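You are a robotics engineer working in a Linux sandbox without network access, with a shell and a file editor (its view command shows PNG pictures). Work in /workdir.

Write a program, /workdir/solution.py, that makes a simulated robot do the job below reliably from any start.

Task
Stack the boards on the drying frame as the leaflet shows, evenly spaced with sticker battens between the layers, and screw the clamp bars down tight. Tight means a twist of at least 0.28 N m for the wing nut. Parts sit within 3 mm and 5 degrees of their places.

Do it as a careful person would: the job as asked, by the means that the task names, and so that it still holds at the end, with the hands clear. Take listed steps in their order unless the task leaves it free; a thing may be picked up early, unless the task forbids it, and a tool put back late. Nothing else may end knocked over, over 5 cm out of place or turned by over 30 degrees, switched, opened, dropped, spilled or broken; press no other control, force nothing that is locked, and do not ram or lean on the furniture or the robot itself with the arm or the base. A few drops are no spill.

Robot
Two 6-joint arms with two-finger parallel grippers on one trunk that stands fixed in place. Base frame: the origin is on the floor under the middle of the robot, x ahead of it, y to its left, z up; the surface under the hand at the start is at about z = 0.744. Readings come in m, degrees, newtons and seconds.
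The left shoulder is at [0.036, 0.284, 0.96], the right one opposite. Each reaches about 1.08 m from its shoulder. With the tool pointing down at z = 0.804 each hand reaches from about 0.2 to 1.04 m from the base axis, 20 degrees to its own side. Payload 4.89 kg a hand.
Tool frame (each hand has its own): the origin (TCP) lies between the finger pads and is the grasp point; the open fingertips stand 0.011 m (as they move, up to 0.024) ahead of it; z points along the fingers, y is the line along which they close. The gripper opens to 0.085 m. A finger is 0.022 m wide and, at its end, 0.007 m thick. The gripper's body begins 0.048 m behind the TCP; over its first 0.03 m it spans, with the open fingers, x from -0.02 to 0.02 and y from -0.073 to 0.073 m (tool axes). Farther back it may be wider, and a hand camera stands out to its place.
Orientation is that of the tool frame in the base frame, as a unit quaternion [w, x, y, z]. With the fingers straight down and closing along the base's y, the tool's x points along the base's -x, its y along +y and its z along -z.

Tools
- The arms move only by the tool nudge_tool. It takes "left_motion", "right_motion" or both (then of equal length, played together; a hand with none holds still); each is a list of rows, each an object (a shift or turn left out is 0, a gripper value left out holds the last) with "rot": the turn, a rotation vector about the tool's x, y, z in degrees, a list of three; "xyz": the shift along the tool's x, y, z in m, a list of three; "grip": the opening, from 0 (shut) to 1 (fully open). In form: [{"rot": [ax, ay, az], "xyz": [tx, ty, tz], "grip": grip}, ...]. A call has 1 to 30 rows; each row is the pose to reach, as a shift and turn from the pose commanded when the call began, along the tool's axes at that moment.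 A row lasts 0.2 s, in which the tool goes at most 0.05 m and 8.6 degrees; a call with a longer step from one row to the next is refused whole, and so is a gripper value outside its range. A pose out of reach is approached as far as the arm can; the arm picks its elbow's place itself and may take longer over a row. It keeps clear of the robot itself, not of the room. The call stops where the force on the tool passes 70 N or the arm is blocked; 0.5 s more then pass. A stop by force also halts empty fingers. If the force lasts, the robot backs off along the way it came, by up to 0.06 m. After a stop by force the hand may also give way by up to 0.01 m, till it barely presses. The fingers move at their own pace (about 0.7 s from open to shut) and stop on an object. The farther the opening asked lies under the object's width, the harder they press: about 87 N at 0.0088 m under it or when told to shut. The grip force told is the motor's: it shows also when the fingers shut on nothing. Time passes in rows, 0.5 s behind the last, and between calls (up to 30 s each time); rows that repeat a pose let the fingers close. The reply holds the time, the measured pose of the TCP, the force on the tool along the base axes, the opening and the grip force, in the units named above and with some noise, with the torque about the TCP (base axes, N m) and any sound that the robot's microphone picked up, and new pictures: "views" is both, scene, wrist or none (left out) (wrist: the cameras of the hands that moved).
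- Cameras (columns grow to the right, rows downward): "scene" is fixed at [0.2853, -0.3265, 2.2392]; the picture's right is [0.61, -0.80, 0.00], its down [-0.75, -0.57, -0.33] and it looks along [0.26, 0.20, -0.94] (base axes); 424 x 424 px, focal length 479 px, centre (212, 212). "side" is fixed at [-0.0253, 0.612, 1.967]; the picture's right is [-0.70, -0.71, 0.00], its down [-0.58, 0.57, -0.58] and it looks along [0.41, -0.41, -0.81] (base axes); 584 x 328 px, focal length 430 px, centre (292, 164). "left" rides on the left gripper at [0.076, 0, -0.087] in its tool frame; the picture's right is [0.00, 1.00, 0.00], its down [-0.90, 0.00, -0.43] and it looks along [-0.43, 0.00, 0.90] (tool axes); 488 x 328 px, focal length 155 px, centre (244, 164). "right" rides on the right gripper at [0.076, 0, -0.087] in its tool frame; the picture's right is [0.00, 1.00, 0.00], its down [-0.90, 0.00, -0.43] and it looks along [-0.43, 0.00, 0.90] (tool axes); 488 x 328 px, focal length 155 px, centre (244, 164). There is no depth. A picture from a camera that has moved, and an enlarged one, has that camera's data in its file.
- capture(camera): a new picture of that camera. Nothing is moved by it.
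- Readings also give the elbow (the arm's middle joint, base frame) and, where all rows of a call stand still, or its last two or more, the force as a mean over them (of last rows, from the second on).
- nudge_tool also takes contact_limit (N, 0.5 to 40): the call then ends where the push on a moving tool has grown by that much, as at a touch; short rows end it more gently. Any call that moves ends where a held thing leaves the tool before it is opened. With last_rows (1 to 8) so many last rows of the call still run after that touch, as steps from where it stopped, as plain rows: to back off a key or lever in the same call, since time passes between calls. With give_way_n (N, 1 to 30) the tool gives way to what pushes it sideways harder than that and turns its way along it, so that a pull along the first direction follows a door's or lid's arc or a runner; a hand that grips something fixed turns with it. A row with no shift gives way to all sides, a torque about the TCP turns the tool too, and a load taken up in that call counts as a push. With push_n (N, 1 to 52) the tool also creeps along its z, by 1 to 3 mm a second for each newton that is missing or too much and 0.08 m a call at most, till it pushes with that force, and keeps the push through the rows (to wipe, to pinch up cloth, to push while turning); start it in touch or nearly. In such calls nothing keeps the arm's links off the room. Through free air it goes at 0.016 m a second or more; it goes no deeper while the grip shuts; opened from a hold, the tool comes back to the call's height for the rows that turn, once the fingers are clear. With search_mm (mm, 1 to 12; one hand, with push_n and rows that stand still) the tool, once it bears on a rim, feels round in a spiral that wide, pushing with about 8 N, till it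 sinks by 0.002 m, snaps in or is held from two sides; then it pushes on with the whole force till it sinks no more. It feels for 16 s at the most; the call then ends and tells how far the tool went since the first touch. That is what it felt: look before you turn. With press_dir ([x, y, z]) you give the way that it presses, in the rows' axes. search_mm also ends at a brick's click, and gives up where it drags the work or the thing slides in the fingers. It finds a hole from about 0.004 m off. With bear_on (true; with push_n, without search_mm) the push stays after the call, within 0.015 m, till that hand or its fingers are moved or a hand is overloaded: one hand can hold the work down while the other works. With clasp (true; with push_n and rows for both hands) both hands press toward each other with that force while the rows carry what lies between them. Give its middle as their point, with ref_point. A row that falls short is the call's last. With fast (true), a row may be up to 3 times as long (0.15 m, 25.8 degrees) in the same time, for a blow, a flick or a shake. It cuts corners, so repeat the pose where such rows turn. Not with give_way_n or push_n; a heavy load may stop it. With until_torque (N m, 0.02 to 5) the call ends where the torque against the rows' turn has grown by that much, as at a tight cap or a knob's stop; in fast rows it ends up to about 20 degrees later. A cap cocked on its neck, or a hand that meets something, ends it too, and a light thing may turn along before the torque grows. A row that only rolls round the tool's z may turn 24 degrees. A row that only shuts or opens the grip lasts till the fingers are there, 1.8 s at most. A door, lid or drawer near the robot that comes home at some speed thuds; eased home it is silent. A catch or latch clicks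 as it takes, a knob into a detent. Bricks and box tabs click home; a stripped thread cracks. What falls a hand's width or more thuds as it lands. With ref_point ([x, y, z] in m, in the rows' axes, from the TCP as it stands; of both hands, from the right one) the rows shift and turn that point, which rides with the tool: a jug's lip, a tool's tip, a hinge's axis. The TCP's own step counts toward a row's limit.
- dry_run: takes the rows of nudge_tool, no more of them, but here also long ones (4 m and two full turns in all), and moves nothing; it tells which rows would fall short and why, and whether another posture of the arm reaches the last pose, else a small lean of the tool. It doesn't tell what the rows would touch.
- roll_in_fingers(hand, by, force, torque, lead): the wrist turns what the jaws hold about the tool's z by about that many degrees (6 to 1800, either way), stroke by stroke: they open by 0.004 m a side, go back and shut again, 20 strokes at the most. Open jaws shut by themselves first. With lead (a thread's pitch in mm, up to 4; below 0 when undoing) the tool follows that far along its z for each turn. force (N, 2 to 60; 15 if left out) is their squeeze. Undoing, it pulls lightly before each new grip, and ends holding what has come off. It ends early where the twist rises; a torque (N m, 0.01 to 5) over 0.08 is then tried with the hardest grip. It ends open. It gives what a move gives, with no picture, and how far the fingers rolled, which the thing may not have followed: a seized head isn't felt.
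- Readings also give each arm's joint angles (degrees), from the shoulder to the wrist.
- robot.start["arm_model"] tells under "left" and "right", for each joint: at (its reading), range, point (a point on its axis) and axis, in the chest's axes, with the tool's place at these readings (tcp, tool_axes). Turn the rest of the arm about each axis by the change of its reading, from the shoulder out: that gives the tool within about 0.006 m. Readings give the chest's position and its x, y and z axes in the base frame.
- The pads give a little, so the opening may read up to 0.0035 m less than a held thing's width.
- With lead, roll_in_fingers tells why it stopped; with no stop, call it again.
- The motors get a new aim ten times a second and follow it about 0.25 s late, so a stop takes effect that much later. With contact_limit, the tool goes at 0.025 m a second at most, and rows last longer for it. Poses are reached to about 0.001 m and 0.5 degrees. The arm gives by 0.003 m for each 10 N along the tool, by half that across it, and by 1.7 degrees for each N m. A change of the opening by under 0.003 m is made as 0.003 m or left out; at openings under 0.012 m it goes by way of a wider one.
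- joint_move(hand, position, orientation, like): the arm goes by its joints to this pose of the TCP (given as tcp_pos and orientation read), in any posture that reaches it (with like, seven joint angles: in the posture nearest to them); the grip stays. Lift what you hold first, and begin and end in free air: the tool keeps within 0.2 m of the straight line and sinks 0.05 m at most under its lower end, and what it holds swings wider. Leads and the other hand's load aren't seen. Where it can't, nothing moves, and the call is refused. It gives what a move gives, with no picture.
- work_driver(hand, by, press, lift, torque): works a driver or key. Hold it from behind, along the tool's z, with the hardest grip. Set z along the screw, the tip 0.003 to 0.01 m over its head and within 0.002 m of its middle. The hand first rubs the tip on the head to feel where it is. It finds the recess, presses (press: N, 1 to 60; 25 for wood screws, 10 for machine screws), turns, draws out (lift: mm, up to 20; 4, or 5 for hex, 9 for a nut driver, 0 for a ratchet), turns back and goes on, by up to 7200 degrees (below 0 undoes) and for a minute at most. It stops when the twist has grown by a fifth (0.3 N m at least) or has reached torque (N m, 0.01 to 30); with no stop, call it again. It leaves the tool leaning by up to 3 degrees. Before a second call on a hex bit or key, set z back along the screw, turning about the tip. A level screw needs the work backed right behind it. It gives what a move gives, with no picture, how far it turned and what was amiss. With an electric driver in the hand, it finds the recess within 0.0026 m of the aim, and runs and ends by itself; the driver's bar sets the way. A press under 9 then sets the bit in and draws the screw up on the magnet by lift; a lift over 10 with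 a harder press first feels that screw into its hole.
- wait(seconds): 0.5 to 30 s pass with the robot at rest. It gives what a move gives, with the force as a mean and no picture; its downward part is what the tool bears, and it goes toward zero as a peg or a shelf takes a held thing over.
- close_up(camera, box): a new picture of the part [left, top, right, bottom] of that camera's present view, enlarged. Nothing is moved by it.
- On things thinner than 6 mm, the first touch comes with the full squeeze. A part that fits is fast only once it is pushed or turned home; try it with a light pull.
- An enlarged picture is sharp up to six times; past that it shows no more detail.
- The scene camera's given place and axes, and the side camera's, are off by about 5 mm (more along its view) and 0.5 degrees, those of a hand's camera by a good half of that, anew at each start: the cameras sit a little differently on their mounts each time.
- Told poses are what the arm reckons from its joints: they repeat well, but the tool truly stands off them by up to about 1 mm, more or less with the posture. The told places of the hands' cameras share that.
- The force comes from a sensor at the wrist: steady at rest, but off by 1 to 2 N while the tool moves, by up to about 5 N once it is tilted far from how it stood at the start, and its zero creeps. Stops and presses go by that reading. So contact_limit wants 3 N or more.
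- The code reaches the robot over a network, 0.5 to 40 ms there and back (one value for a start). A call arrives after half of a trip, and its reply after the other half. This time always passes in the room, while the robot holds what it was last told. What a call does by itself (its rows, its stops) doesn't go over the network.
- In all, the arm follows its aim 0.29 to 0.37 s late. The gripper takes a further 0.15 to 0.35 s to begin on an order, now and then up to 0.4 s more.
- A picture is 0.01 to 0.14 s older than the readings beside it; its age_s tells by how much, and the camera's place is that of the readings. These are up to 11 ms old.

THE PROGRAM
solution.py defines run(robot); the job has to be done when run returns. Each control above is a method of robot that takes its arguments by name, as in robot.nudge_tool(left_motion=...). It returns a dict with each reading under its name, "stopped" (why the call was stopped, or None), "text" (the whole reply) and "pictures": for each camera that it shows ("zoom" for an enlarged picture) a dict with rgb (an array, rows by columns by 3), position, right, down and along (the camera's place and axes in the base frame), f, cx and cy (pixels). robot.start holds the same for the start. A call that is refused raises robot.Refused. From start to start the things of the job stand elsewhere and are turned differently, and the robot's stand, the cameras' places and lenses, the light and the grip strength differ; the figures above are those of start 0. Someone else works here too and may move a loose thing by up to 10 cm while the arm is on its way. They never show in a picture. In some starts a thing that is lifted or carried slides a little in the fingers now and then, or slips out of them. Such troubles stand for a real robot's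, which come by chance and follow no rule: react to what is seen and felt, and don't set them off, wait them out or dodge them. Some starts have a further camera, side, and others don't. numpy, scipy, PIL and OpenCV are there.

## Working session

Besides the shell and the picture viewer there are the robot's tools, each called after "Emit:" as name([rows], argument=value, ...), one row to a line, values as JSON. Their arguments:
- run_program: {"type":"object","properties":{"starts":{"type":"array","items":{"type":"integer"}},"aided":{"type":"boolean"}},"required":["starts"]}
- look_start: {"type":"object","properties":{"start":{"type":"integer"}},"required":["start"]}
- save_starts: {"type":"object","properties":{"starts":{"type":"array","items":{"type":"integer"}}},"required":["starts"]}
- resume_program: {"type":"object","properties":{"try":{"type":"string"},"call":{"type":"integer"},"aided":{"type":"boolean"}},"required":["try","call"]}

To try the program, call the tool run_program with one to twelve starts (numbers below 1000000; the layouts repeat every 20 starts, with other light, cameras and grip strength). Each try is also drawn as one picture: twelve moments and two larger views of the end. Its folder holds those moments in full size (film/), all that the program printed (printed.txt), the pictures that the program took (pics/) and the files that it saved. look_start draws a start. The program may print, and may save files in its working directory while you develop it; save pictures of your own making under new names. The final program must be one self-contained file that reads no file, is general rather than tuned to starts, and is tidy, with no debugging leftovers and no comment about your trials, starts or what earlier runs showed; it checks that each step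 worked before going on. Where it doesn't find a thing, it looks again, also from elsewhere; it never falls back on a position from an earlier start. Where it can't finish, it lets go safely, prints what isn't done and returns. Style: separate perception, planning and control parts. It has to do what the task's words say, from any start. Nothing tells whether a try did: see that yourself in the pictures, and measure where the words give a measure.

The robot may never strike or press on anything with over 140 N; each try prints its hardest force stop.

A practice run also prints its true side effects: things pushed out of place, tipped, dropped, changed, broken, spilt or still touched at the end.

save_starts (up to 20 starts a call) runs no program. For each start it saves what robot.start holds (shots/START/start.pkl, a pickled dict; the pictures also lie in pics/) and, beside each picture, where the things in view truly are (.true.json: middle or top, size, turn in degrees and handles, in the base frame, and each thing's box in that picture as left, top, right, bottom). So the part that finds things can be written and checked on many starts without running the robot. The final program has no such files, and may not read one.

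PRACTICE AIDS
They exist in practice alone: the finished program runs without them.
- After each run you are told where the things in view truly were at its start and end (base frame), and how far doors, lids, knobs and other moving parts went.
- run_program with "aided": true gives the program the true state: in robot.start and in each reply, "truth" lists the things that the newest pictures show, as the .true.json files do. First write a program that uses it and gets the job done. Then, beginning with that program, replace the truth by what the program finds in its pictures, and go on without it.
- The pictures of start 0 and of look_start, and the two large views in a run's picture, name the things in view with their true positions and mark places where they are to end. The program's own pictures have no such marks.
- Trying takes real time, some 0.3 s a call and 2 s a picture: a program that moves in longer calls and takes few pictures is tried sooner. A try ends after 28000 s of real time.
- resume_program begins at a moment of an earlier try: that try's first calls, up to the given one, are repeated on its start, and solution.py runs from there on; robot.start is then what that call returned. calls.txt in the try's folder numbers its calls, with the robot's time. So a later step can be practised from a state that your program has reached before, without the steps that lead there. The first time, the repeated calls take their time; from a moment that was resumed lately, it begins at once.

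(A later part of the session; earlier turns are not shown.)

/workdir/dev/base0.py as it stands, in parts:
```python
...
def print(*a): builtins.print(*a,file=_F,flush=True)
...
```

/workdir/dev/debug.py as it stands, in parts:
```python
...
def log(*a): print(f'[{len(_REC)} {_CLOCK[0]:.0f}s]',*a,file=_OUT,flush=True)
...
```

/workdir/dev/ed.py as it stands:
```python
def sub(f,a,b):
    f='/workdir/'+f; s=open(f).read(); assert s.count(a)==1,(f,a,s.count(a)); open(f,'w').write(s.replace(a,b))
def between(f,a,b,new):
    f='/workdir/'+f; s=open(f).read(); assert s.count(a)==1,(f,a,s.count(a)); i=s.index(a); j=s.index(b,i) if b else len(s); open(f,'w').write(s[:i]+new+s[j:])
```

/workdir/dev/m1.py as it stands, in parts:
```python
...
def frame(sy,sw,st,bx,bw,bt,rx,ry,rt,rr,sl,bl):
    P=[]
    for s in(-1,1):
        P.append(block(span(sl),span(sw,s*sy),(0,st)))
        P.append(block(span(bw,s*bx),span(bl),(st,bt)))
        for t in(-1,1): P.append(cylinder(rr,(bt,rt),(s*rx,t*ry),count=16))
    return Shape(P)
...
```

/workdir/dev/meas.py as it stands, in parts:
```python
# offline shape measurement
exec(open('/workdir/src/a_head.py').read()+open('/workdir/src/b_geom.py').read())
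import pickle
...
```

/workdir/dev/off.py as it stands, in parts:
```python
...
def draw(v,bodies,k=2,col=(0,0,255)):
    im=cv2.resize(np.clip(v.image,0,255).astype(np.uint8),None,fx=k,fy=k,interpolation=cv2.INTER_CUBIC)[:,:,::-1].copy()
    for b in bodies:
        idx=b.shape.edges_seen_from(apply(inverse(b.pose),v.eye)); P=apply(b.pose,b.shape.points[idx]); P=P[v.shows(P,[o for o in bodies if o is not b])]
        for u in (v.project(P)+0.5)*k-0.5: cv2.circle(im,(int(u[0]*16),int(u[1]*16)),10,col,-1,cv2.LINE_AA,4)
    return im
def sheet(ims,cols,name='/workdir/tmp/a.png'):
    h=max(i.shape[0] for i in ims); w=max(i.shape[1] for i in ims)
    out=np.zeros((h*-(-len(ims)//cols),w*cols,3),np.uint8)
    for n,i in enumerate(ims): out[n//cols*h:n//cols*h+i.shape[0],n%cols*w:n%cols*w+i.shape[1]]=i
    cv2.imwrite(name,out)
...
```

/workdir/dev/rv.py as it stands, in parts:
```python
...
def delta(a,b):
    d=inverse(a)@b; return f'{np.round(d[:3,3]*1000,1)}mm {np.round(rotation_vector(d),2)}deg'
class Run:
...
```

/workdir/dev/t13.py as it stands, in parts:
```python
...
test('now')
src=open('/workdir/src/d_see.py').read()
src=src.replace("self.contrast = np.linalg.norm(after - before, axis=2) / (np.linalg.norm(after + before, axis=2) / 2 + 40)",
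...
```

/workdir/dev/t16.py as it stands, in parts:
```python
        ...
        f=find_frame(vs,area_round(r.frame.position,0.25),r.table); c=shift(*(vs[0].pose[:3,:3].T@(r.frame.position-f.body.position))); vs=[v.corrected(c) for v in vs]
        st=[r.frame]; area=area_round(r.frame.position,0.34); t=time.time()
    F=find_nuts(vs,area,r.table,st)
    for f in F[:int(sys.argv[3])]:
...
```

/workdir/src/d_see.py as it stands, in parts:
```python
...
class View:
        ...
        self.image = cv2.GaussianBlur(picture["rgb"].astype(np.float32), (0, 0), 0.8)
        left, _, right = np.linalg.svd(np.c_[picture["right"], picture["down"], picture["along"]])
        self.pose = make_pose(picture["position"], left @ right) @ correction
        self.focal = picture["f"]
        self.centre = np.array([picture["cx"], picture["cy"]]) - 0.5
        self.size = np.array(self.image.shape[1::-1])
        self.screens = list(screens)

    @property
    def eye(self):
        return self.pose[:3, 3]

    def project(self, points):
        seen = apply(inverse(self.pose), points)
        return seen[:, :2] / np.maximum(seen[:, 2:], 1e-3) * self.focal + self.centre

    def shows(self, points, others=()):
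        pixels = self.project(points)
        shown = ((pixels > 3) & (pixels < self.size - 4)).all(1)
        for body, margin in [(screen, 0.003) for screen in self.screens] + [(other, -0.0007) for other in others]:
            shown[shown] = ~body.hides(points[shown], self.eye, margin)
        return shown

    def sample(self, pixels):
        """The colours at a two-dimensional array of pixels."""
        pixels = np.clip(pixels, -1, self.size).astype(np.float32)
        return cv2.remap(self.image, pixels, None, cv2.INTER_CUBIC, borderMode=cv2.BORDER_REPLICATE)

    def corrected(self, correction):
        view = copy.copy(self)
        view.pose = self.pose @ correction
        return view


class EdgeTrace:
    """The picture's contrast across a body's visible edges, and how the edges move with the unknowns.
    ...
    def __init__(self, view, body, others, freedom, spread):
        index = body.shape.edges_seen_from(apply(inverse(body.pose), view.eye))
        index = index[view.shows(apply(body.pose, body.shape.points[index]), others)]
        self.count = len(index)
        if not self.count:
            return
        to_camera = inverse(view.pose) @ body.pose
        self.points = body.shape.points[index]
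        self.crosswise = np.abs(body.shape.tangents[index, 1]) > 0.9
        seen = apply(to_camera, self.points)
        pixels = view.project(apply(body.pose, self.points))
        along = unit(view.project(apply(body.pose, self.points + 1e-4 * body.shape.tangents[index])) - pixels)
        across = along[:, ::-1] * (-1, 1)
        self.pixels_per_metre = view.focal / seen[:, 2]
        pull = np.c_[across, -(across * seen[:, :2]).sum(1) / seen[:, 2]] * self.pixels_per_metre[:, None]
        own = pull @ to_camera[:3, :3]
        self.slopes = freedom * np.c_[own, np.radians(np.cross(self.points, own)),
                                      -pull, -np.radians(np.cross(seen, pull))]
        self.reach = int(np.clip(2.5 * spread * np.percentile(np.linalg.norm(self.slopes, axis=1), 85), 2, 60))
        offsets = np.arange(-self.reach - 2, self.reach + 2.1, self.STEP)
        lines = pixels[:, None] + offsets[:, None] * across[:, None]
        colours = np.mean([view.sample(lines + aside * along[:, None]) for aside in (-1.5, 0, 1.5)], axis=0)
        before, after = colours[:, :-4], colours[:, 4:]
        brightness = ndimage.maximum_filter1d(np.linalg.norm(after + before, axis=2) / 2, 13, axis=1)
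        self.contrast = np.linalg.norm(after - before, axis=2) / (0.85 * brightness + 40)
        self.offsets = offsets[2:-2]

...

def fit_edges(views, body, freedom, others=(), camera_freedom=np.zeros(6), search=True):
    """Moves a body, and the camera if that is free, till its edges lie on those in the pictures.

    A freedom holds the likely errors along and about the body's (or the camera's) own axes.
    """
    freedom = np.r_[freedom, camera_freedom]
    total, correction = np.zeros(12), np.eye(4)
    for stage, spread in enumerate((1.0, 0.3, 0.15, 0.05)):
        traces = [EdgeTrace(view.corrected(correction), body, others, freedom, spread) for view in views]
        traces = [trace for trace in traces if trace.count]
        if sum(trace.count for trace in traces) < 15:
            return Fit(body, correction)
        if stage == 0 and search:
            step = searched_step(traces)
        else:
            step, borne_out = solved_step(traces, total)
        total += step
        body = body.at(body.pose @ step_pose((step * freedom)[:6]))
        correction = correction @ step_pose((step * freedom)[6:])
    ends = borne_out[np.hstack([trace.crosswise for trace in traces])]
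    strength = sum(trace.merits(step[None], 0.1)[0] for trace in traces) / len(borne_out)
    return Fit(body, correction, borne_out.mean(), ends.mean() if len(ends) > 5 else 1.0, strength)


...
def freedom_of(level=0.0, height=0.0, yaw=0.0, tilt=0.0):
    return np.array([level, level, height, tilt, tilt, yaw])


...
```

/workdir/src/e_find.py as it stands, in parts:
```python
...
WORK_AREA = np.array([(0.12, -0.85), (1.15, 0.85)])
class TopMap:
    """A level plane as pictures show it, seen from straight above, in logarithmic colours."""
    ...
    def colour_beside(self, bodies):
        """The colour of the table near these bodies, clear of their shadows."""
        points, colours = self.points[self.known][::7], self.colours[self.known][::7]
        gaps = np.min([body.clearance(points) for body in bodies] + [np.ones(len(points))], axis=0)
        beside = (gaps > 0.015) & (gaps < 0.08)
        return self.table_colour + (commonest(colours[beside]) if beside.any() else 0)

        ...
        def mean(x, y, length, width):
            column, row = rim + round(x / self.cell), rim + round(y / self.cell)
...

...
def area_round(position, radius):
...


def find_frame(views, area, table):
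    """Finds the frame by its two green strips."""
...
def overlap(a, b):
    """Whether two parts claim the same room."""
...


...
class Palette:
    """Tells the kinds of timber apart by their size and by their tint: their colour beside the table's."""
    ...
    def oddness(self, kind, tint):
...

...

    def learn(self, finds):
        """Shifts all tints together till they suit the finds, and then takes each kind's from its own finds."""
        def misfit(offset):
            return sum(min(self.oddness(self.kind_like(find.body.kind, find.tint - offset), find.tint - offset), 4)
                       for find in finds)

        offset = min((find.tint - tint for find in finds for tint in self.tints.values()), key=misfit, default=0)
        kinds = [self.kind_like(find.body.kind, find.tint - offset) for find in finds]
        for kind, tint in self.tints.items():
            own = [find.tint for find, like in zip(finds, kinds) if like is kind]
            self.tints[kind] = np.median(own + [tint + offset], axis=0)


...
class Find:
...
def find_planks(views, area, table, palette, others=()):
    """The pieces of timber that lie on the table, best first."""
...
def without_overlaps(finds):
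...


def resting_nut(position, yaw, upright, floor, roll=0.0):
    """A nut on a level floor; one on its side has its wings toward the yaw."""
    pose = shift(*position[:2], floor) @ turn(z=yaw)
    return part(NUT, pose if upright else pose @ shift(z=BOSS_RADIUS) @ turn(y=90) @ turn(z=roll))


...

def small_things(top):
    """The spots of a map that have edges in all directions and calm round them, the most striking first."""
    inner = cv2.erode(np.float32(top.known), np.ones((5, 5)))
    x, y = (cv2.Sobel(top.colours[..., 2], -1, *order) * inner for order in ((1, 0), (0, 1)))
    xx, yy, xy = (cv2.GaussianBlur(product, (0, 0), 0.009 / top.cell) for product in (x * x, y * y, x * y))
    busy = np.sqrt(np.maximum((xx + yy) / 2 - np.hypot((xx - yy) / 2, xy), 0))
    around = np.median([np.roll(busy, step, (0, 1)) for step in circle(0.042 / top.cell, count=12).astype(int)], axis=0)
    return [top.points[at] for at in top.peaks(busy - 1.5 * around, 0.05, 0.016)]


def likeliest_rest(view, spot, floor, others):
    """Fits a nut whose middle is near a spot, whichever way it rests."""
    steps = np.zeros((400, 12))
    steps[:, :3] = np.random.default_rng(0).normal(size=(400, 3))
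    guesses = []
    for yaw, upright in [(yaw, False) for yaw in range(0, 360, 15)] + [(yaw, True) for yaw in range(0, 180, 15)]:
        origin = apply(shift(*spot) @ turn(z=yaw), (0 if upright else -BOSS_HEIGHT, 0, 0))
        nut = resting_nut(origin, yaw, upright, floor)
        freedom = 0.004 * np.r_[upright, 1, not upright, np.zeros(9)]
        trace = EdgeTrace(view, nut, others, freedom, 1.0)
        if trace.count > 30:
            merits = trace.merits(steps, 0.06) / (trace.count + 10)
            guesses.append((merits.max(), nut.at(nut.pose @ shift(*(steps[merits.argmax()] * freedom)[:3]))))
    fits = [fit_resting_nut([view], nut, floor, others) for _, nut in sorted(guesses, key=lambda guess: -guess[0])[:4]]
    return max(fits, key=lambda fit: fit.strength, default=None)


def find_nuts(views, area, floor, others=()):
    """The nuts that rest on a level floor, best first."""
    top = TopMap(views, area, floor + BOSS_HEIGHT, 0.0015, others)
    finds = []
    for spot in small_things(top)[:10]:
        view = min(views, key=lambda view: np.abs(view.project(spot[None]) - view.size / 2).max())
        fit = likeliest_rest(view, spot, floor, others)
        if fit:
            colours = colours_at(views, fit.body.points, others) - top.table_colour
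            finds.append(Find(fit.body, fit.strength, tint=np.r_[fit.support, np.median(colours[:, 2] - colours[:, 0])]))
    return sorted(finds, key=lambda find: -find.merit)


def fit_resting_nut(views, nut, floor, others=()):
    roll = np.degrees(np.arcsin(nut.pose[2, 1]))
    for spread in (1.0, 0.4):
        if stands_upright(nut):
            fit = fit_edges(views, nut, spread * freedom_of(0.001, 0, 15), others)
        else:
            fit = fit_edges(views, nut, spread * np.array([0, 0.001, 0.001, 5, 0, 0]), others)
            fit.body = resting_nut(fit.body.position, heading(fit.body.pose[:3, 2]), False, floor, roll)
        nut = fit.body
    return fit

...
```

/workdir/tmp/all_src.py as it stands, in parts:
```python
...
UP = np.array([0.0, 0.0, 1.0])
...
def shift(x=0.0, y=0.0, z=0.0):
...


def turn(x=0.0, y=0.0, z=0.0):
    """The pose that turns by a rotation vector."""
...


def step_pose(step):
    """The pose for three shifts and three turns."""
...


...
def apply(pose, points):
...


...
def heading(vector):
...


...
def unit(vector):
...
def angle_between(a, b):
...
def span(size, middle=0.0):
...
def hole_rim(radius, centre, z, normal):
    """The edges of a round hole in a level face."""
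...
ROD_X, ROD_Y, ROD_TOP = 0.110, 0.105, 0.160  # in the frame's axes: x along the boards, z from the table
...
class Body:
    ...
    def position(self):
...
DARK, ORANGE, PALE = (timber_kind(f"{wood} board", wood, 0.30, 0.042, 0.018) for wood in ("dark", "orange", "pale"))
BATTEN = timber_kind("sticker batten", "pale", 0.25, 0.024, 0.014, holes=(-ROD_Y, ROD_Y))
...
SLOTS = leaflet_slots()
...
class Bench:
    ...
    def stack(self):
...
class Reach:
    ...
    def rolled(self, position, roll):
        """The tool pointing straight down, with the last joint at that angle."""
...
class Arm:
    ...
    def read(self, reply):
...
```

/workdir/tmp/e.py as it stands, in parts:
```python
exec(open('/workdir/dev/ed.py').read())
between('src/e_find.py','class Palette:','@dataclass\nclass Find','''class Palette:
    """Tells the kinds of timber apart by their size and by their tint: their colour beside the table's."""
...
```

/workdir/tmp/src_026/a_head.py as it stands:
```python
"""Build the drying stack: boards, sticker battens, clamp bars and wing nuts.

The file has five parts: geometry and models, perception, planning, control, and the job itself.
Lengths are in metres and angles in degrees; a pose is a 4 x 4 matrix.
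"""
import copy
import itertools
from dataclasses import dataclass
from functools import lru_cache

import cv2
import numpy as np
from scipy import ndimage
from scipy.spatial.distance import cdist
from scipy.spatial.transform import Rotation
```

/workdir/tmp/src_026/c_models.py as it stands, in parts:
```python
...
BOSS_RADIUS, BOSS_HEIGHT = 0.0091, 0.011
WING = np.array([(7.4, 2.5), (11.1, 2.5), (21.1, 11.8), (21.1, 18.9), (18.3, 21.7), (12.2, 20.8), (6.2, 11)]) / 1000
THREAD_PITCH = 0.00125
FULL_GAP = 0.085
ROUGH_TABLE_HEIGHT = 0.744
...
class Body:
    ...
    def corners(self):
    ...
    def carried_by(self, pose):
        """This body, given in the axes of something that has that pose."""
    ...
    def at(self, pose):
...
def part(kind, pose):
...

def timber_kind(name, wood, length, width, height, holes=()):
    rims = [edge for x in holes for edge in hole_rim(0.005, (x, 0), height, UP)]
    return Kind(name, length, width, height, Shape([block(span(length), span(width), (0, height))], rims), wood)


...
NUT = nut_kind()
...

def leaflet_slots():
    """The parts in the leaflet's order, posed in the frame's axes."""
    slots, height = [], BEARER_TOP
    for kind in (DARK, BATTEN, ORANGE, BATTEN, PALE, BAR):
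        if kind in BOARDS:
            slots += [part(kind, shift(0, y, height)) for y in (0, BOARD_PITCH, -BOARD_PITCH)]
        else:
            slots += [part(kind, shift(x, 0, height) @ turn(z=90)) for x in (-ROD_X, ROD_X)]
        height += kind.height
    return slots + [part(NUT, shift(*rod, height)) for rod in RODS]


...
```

View /workdir/tmp/a.png

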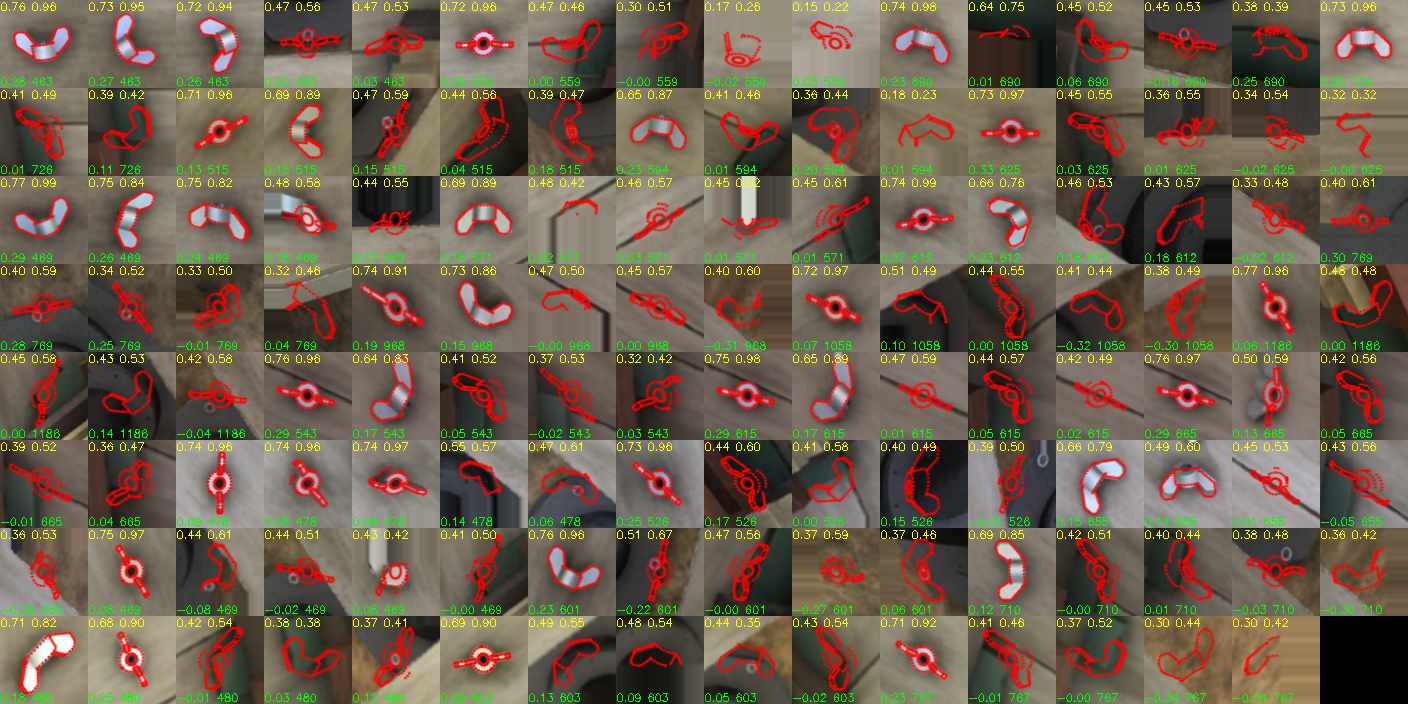

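```bash
cd /workdir && python3 - <<'E'
import sys; sys.path.insert(0,'dev')
from ed import *
f='src/d_see.py'
sub(f,'''        self.slopes = freedom * np.c_[own, np.radians(np.cross(self.points, own)),
                                      -pull, -np.radians(np.cross(seen, pull))]''','''        self.slopes = np.c_[own, np.radians(np.cross(self.points, own)),
                            -pull, -np.radians(np.cross(seen, pull))] @ freedom''')
sub(f,'''camera_freedom=np.zeros(6), search=True):''','''camera_freedom=np.zeros(6), search=True, level=False):''')
sub(f,'''    A freedom holds the likely errors along and about the body's (or the camera's) own axes.
    """
    freedom = np.r_[freedom, camera_freedom]
''','''    A freedom holds the likely errors along and about the body's or the camera's own axes;
    with `level`, the body's are along and about those of the base.
    """
    axes = body.pose[:3, :3].T if level else np.eye(3)
    freedom = block_diag(axes, axes, np.eye(6)) * np.r_[freedom, camera_freedom]
''')
sub(f,'''step_pose((step * freedom)[:6])''','''step_pose((freedom @ step)[:6])''')
sub(f,'''step_pose((step * freedom)[6:])''','''step_pose((freedom @ step)[6:])''')
sub('src/a_head.py','from scipy.spatial.distance','from scipy.linalg import block_diag\nfrom scipy.spatial.distance')
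f='src/c_models.py'
sub(f,'''    rims = [edge for x in holes for edge in hole_rim(0.005, (x, 0), height, UP)]''','''    rims = [edge for x in holes for edge in hole_rim(0.005, (x, 0), height, UP) + hole_rim(0.005, (x, 0), 0, -UP)]''')
sub(f,'''def leaflet_slots():''','''def resting_nut(spot, yaw, tilt, floor, roll=0.0):
    """A nut on a level floor, with its middle over a spot and its wings tilted toward the yaw."""
    nut = centred(NUT, shift(*spot[:2]) @ turn(z=yaw) @ turn(y=tilt) @ turn(z=roll))
    return nut.carried_by(shift(z=floor - nut.bottom))


def leaflet_slots():''')
sub(f,'''def timber_kind(''','''def centred(kind, pose):
    """The part that has its middle at a pose."""
    return part(kind, pose @ shift(z=-kind.height / 2))


def timber_kind(''')
sub(f,'''    @property
    def points(self):
        return apply(self.pose, self.shape.points)
''','''    @property
    def bottom(self):
        return self.corners[:, 2].min()

    @property
    def top(self):
        return self.corners[:, 2].max()

    @property
    def points(self):
        return apply(self.pose, self.shape.points)
''')
sub(f,'''THREAD_PITCH = 0.00125
''','''UPRIGHT, ON_SIDE, WINGS_DOWN = 0, 90, 125  # the tilts at which a nut comes to rest
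THREAD_PITCH = 0.00125
''')
f='src/e_find.py'
between(f,'def resting_nut(','def small_things(','')
between(f,'def likeliest_rest(',None,'''def likeliest_rest(view, spot, floor, others):
    """Fits a nut whose middle is near a spot, whichever way it rests."""
    rests = [(yaw, tilt) for tilt in (UPRIGHT, ON_SIDE, WINGS_DOWN) for yaw in range(0, 360 if tilt else 180, 15)]
    steps, guesses = np.random.default_rng(0).normal(size=(400, 2)), []
    for yaw, tilt in rests:
        nut = resting_nut(spot, yaw, tilt, floor)
        trace = EdgeTrace(view, nut, others, 0.004 * np.r_[nut.pose[:2, :3].T, np.zeros((9, 2))], 1.0)
        if trace.count > 60:
            merits = trace.merits(steps, 0.06) / (trace.count + 10)
            guesses.append((merits.max(), nut.carried_by(shift(*0.004 * steps[merits.argmax()]))))
    fits = [fit_resting_nut(view, nut, others) for _, nut in sorted(guesses, key=lambda guess: -guess[0])[:5]]
    return max(fits, key=lambda fit: fit.strength, default=None)


def fit_resting_nut(view, nut, others):
    for spread in (1.0, 0.4):
        fit = fit_edges([view], nut, spread * freedom_of(0.001, 0, 8), others, level=True)
        nut = fit.body
    return fit


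def find_nuts(views, area, floor, others, likely):
    """The nuts that rest on a level floor, best first; `likely` tells the spots that are worth a try."""
    finds = []
    for spot in list(filter(likely, small_things(TopMap(views, area, floor + BOSS_HEIGHT, 0.0015, others))))[:16]:
        view = min(views, key=lambda view: np.abs(view.project(spot[None]) - view.size / 2).max())
        fit = likeliest_rest(view, spot, floor, others)
        if fit and fit.strength + fit.support > 0.0:
            finds.append(Find(fit.body, fit.strength, tint=np.r_[fit.support, fit.body.pose[2, 2]]))
    return without_overlaps(finds)


def settle_nut(steep_view, slant_view, nut, sinkings, others):
    """A nut may have rolled till a wing is down, or sunk into a gap, which shows only in a slanting view."""
    def slant_support(fit):
        return fit_edges([slant_view], fit.body, freedom_of(0.001, 0.001), others).support

    ray, fits = nut.middle - steep_view.eye, []
    for roll, sunk in itertools.product((0, 10, -10, 20, -20) if abs(nut.pose[2, 2]) < 0.2 else (0,), sinkings):
        guess = nut.at(shift(*-sunk * ray / ray[2]) @ nut.pose @ turn(z=roll))
        fits.append(fit_resting_nut(steep_view, guess, others))
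    log("  rolls", [(round(f.support, 2), round(slant_support(f), 2)) for f in fits])
    return max(fits, key=slant_support)
''')
sub('dev/t16.py','find_nuts(vs,area,r.table,st)','find_nuts(vs,area,r.table,st,lambda s:True)')
sub('dev/t16.py',"st=[r.frame]; area=area_round(r.frame.position,0.34); t=time.time()","P=Palette(); P.learn([f for f in find_planks(vs,WORK_AREA,r.table,P,[r.frame]) if f.merit>0.22]); st=[r.frame]+[f.body for f in find_planks(vs,WORK_AREA,r.table,P,[r.frame]) if f.merit>0.2 and f.whole]; area=area_round(r.frame.position,0.4); t=time.time()")
E
rm tmp/a.png; python3 dev/t16.py hand 1::3 4; cp tmp/a.png tmp/b.png;  python3 dev/t16.py scene : 8; python3 -c "
import cv2,numpy as np; cv2.imwrite('tmp/a.png',np.vstack([cv2.imread('tmp/b.png'),cv2.imread('tmp/a.png')]))"
```

```text
0 483 7 2.6 | 0 618 10 3.5 | 0 709 3 1.4 | 4 447 12 3.9 | 4 565 13 4.3 | 4 604 8 2.9 | 4 676 4 1.3 | 5 490 6 2.2 | 5 581 5 1.7 | 5 699 6 2.0 | 5 771 5 1.6 | 14 990 9 3.4 | 14 1109 15 5.1 | 14 1206 7 2.7 | 7 567 5 1.6 | 7 639 11 3.7 | 7 689 4 1.4 | 107 502 11 3.7 | 107 585 11 3.6 | 107 675 9 3.5 | 114 526 13 4.8 | 114 626 9 3.2 | 114 732 6 2.5 | 119 558 10 3.4 | 119 683 11 4.4 | Traceback (most recent call last):
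  File "/workdir/dev/t16.py", line 11, in <module>
    f=find_frame(vs,area_round(r.frame.position,0.25),r.table); c=shift(*(vs[0].pose[:3,:3].T@(r.frame.position-f.body.position))); vs=[v.corrected(c) for v in vs]
                                                                          ~~^^^
IndexError: list index out of range
```

View /workdir/tmp/a.png

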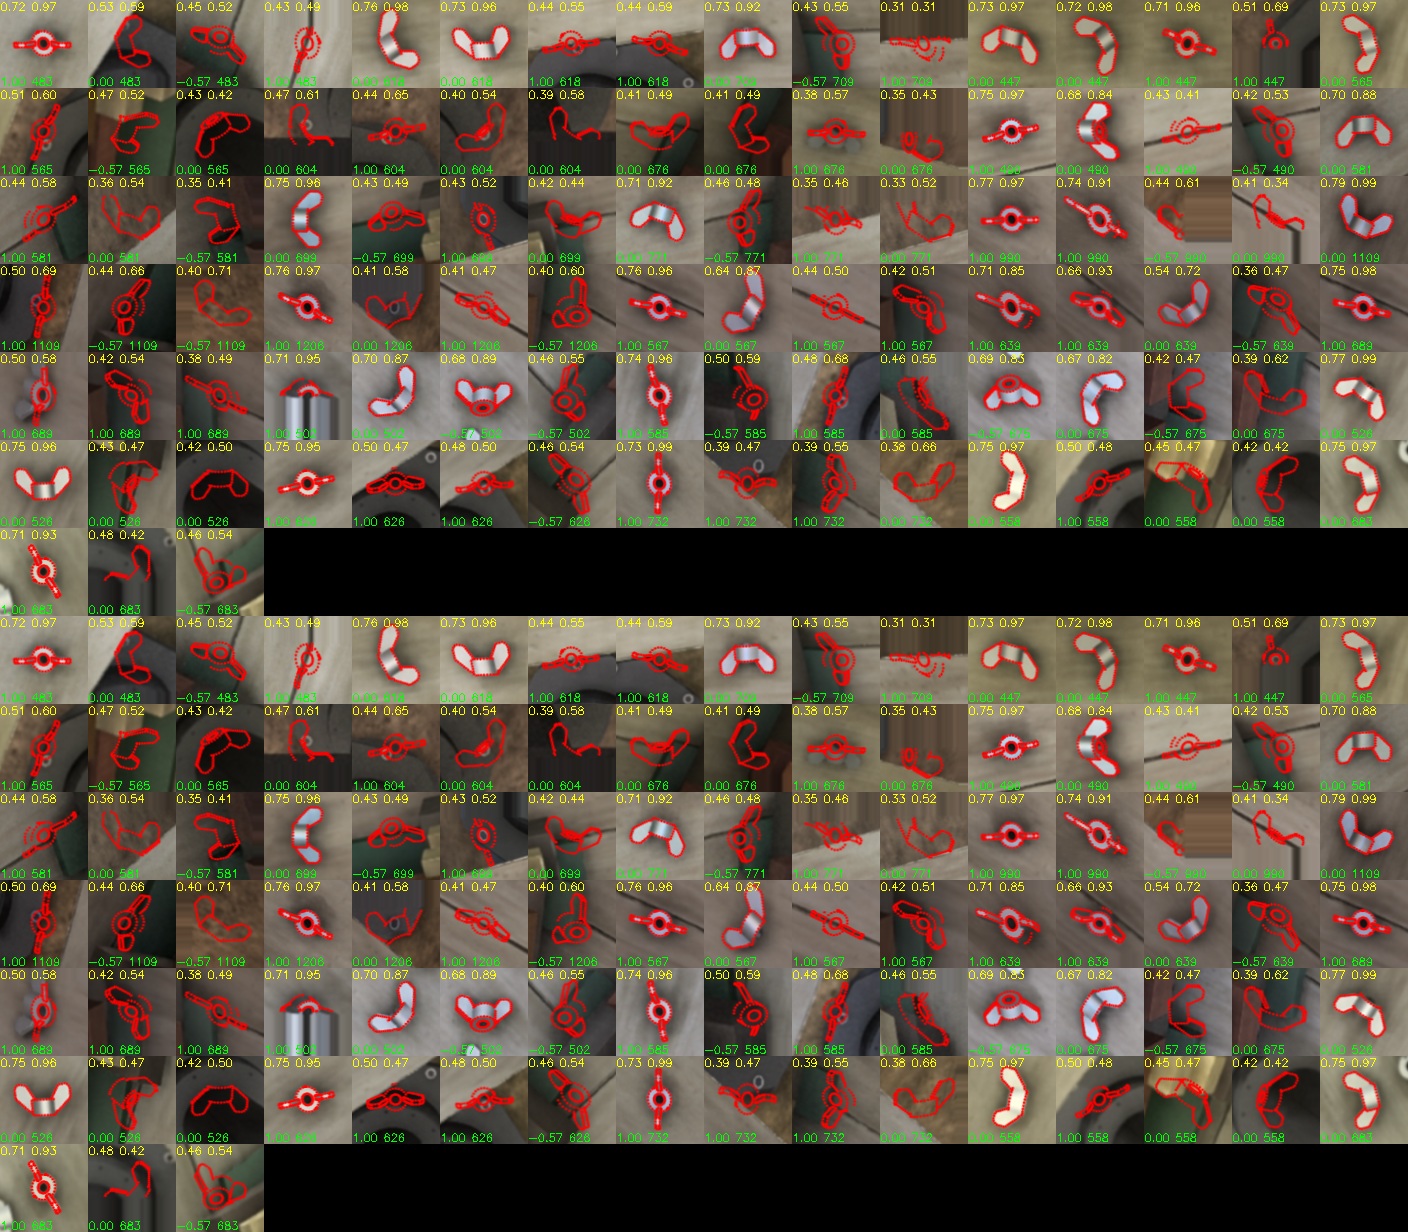

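```bash
cd /workdir && rm tmp/a.png; python3 dev/t16.py scene 1: 8
```

```text
0 37 16 5.2 | 1 35 16 4.9 | 4 37 15 5.0 | 5 37 16 5.3 | 14 37 16 5.2 | 7 37 16 5.0 | 8 37 15 4.4 | 9 37 15 4.8 | 107 37 16 5.2 | 109 37 16 5.1 | 114 37 16 5.0 | 119 37 16 5.2 | 
```

View /workdir/tmp/a.png

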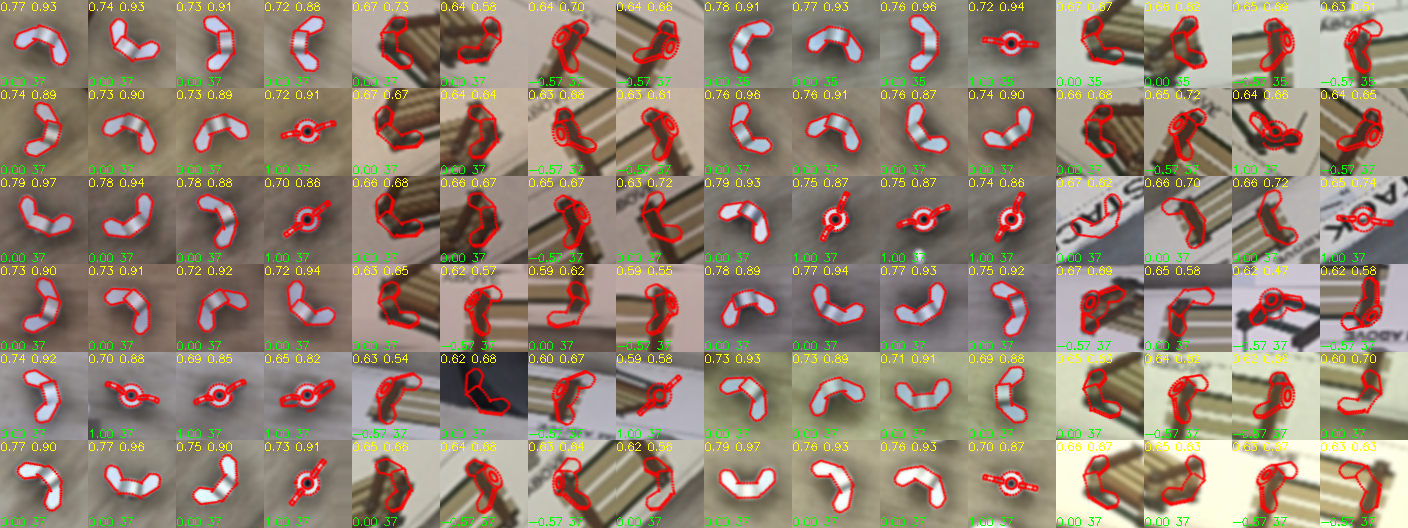

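```bash
cd /workdir && python3 - <<'E'
import sys; sys.path.insert(0,'dev')
from ed import *
f='src/e_find.py'
sub(f,'''        if fit and fit.strength + fit.support > 0.0:
            finds.append(Find(fit.body, fit.strength, tint=np.r_[fit.support, fit.body.pose[2, 2]]))''','''        if fit and fit.support > 0.74:
            finds.append(Find(fit.body, fit.support))''')
sub(f,'others))))[:16]','others))))[:24]')
sub(f,'''    def learn(self, finds):''','''    def suits(self, kind, tints):
        """Which tints are more like the kind's than like other wood's, or the table's in light and shade."""
        rivals = [tint for other, tint in self.tints.items() if other.wood != kind.wood] + [(0, 0, 0), (0, 0, -0.4)]
        limit = np.min([np.linalg.norm((tints - rival) / self.SCATTER, axis=-1) for rival in rivals], axis=0)
        return self.oddness(kind, tints) < np.minimum(limit, 5)

    def learn(self, finds):''')
sub(f,'''def small_things(top):''','''class WoodCloud:
    """Where in space several views show one kind of wood that the known bodies don't account for."""

    def __init__(self, views, kind, palette, table, table_tint, known):
        self.views, self.kind, self.ridges = views, kind, []
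        for view in views:
            wood = np.float32(palette.suits(kind, np.log(view.image + 8) @ Palette.TINT - table_tint))
            wood *= 1 - 0.7 * view.covered_by(known)
            width = kind.width * view.focal / (view.eye[2] - table)
            self.ridges.append(cv2.GaussianBlur(wood, (0, 0), width / 4) - 0.8 * cv2.GaussianBlur(wood, (0, 0), width))

    def density(self, points):
        return np.mean([ndimage.map_coordinates(ridges, view.project(points.reshape(-1, 3)).T[::-1], order=0)
                        for view, ridges in zip(self.views, self.ridges)], axis=0).reshape(points.shape[:-1])

    def best_axis(self, low, high):
        """The pose, in a box, of the middle line that runs through most of the wood."""
        random = np.random.default_rng(0)
        points = random.uniform(low, high, (100000, 3))
        ends = random.choice(points[np.argsort(-self.density(points))[:1200]], (8000, 2))
        along = np.linspace(*span(0.96 * self.kind.length), 20)[:, None]
        for spread in (0.02, 0.012, 0.007, 0.004, 0.002, 0.001, 0):
            middles, directions = ends.mean(1, keepdims=True), unit(ends[:, 1:] - ends[:, :1])
            lines = middles + along * directions
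            best = lines[np.argsort(-self.density(lines).mean(1))[:30]][:, [0, -1]]
            ends = np.repeat(best, 100, axis=0) + spread * random.normal(size=(3000, 2, 3))
        direction = best[0, 1] - best[0, 0]
        return shift(*best[0].mean(0)) @ turn(z=heading(direction)) @ turn(y=angle_between(direction, UP) - 90)

    def rule_out(self, body):
        for view, ridges in zip(self.views, self.ridges):
            ridges *= 1 - view.covered_by([body])


def fit_fallen_plank(views, kind, axis, known):
    """Fits a piece of timber that lies along an axis, whichever way it has rolled."""
    freedom = np.array([0.008, 0.002, 0.004, 6, 1.5, 0.7])
    fits = [fit_edges(views, centred(kind, axis @ turn(x=roll)), freedom, known) for roll in np.arange(-3, 5) * 22.5]
    fits = [fit_edges(views, fit.body, freedom / 2, known) for fit in sorted(fits, key=lambda fit: -fit.strength)[:3]]
    return max(fits, key=lambda fit: fit.strength)


def find_fallen_plank(views, lost, area, table, palette, known):
    """Finds a piece of timber in any attitude: on its edge, across others or on the stack."""
    table_tint = TopMap(views, area, table, 0.0025, known).colour_beside(known) @ Palette.TINT
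    cloud = WoodCloud(views, lost.kind, palette, table, table_tint, known)
    for _ in range(3):
        axis = cloud.best_axis((*area[0], table), (*area[1], table + ROD_TOP + 0.02))
        fit = fit_fallen_plank(views, lost.kind, axis, known)
        log("  fallen", lost.kind.name, round(fit.support, 2), round(fit.strength, 2), fit.body.middle - (0, 0, table), fit.body.pose[2, :3], delta(axis, fit.body.pose))
        if fit.support > 0.72 and fit.body.bottom > table - 0.004 and not any(overlap(fit.body, b) for b in known):
            return fit.body
        cloud.rule_out(centred(lost.kind, axis))
    return None


def small_things(top):''')
sub('src/d_see.py','''    def sample(self, pixels):''','''    def covered_by(self, bodies):
        """A picture that is 1 where the bodies are and 0 elsewhere."""
        cover = np.zeros(self.image.shape[:2], np.float32)
        for body in bodies:
            for prism in body.shape.prisms:
                pixels = self.project(apply(body.pose, prism.corners))
                if np.abs(pixels).max() < 5000:
                    cv2.fillConvexPoly(cover, cv2.convexHull(np.int32(np.rint(pixels))), 1.0)
        return cover

    def sample(self, pixels):''')
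E
cat > dev/t17.py <<'E'
exec(open('/workdir/dev/rv.py').read())
sys.path.insert(0,'/workdir/dev')
r=Run('025_start8'); ims=[]
sc=[r.view(c) for c in (37,38,39,40)]
f=find_frame(sc,area_round(r.frame.position,0.25),r.table); c=shift(*(sc[0].pose[:3,:3].T@(r.frame.position-f.body.position))); sc=[v.corrected(c) for v in sc]
P=Palette(); P.learn([f for f in find_planks(sc,WORK_AREA,r.table,P,[r.frame]) if f.merit>0.22])
for calls,kind,p,n in (((151,153,155),DARK,(0.3047,0.3561),2),((203,205,207),BATTEN,(0.5133,-0.3127),3)):
    vs=[r.view(c) for c in calls]; st=[r.frame]+[s.carried_by(r.frame.pose) for s in SLOTS[:n]]; area=area_round(np.array(p),0.3)
    known=st+[f.body for f in find_planks(vs[:1],area,r.table,P,st) if f.merit>0.2 and f.body.kind is not DARK]
    print([(b.kind.name[:3],b.position[:2].round(3)) for b in known[len(st):]])
    t=time.time(); b=find_fallen_plank(vs,part(kind,shift(*p)),area,r.table,P,known); print(time.time()-t)
    tt=TopMap(vs,area,r.table,0.0025,known).colour_beside(known)@Palette.TINT; W=WoodCloud(vs,kind,P,r.table,tt,known)
    ims+=[draw(vs[1],[b] if b else [],k=1),cv2.cvtColor(np.uint8(np.clip(W.ridges[1]*300+60,0,255)),cv2.COLOR_GRAY2BGR)]
sheet(ims,2)
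E
python3 dev/t17.py
```

```text
[('ora', array([0.388, 0.359])), ('ora', array([0.522, 0.392])), ('pal', array([0.452, 0.368]))]
  fallen dark board 0.95 0.62 [0.299 0.351 0.009] [-0.005 -0.024  1.   ] [ -4.   -0.8 -12. ]mm [-1.29 -8.24 -1.1 ]deg
0.9183566570281982
[('sti', array([ 0.461, -0.319])), ('sti', array([ 0.39 , -0.313])), ('pal', array([ 0.322, -0.338])), ('sti', array([ 0.554, -0.341])), ('cla', array([ 0.618, -0.331])), ('cla', array([ 0.737, -0.311]))]
  fallen sticker batten 1.0 0.83 [ 0.498 -0.314  0.012] [-0.002  0.998  0.066] [ 0.3  6.2 -9.6]mm [86.22 -0.33  0.51]deg
0.960716962814331
```

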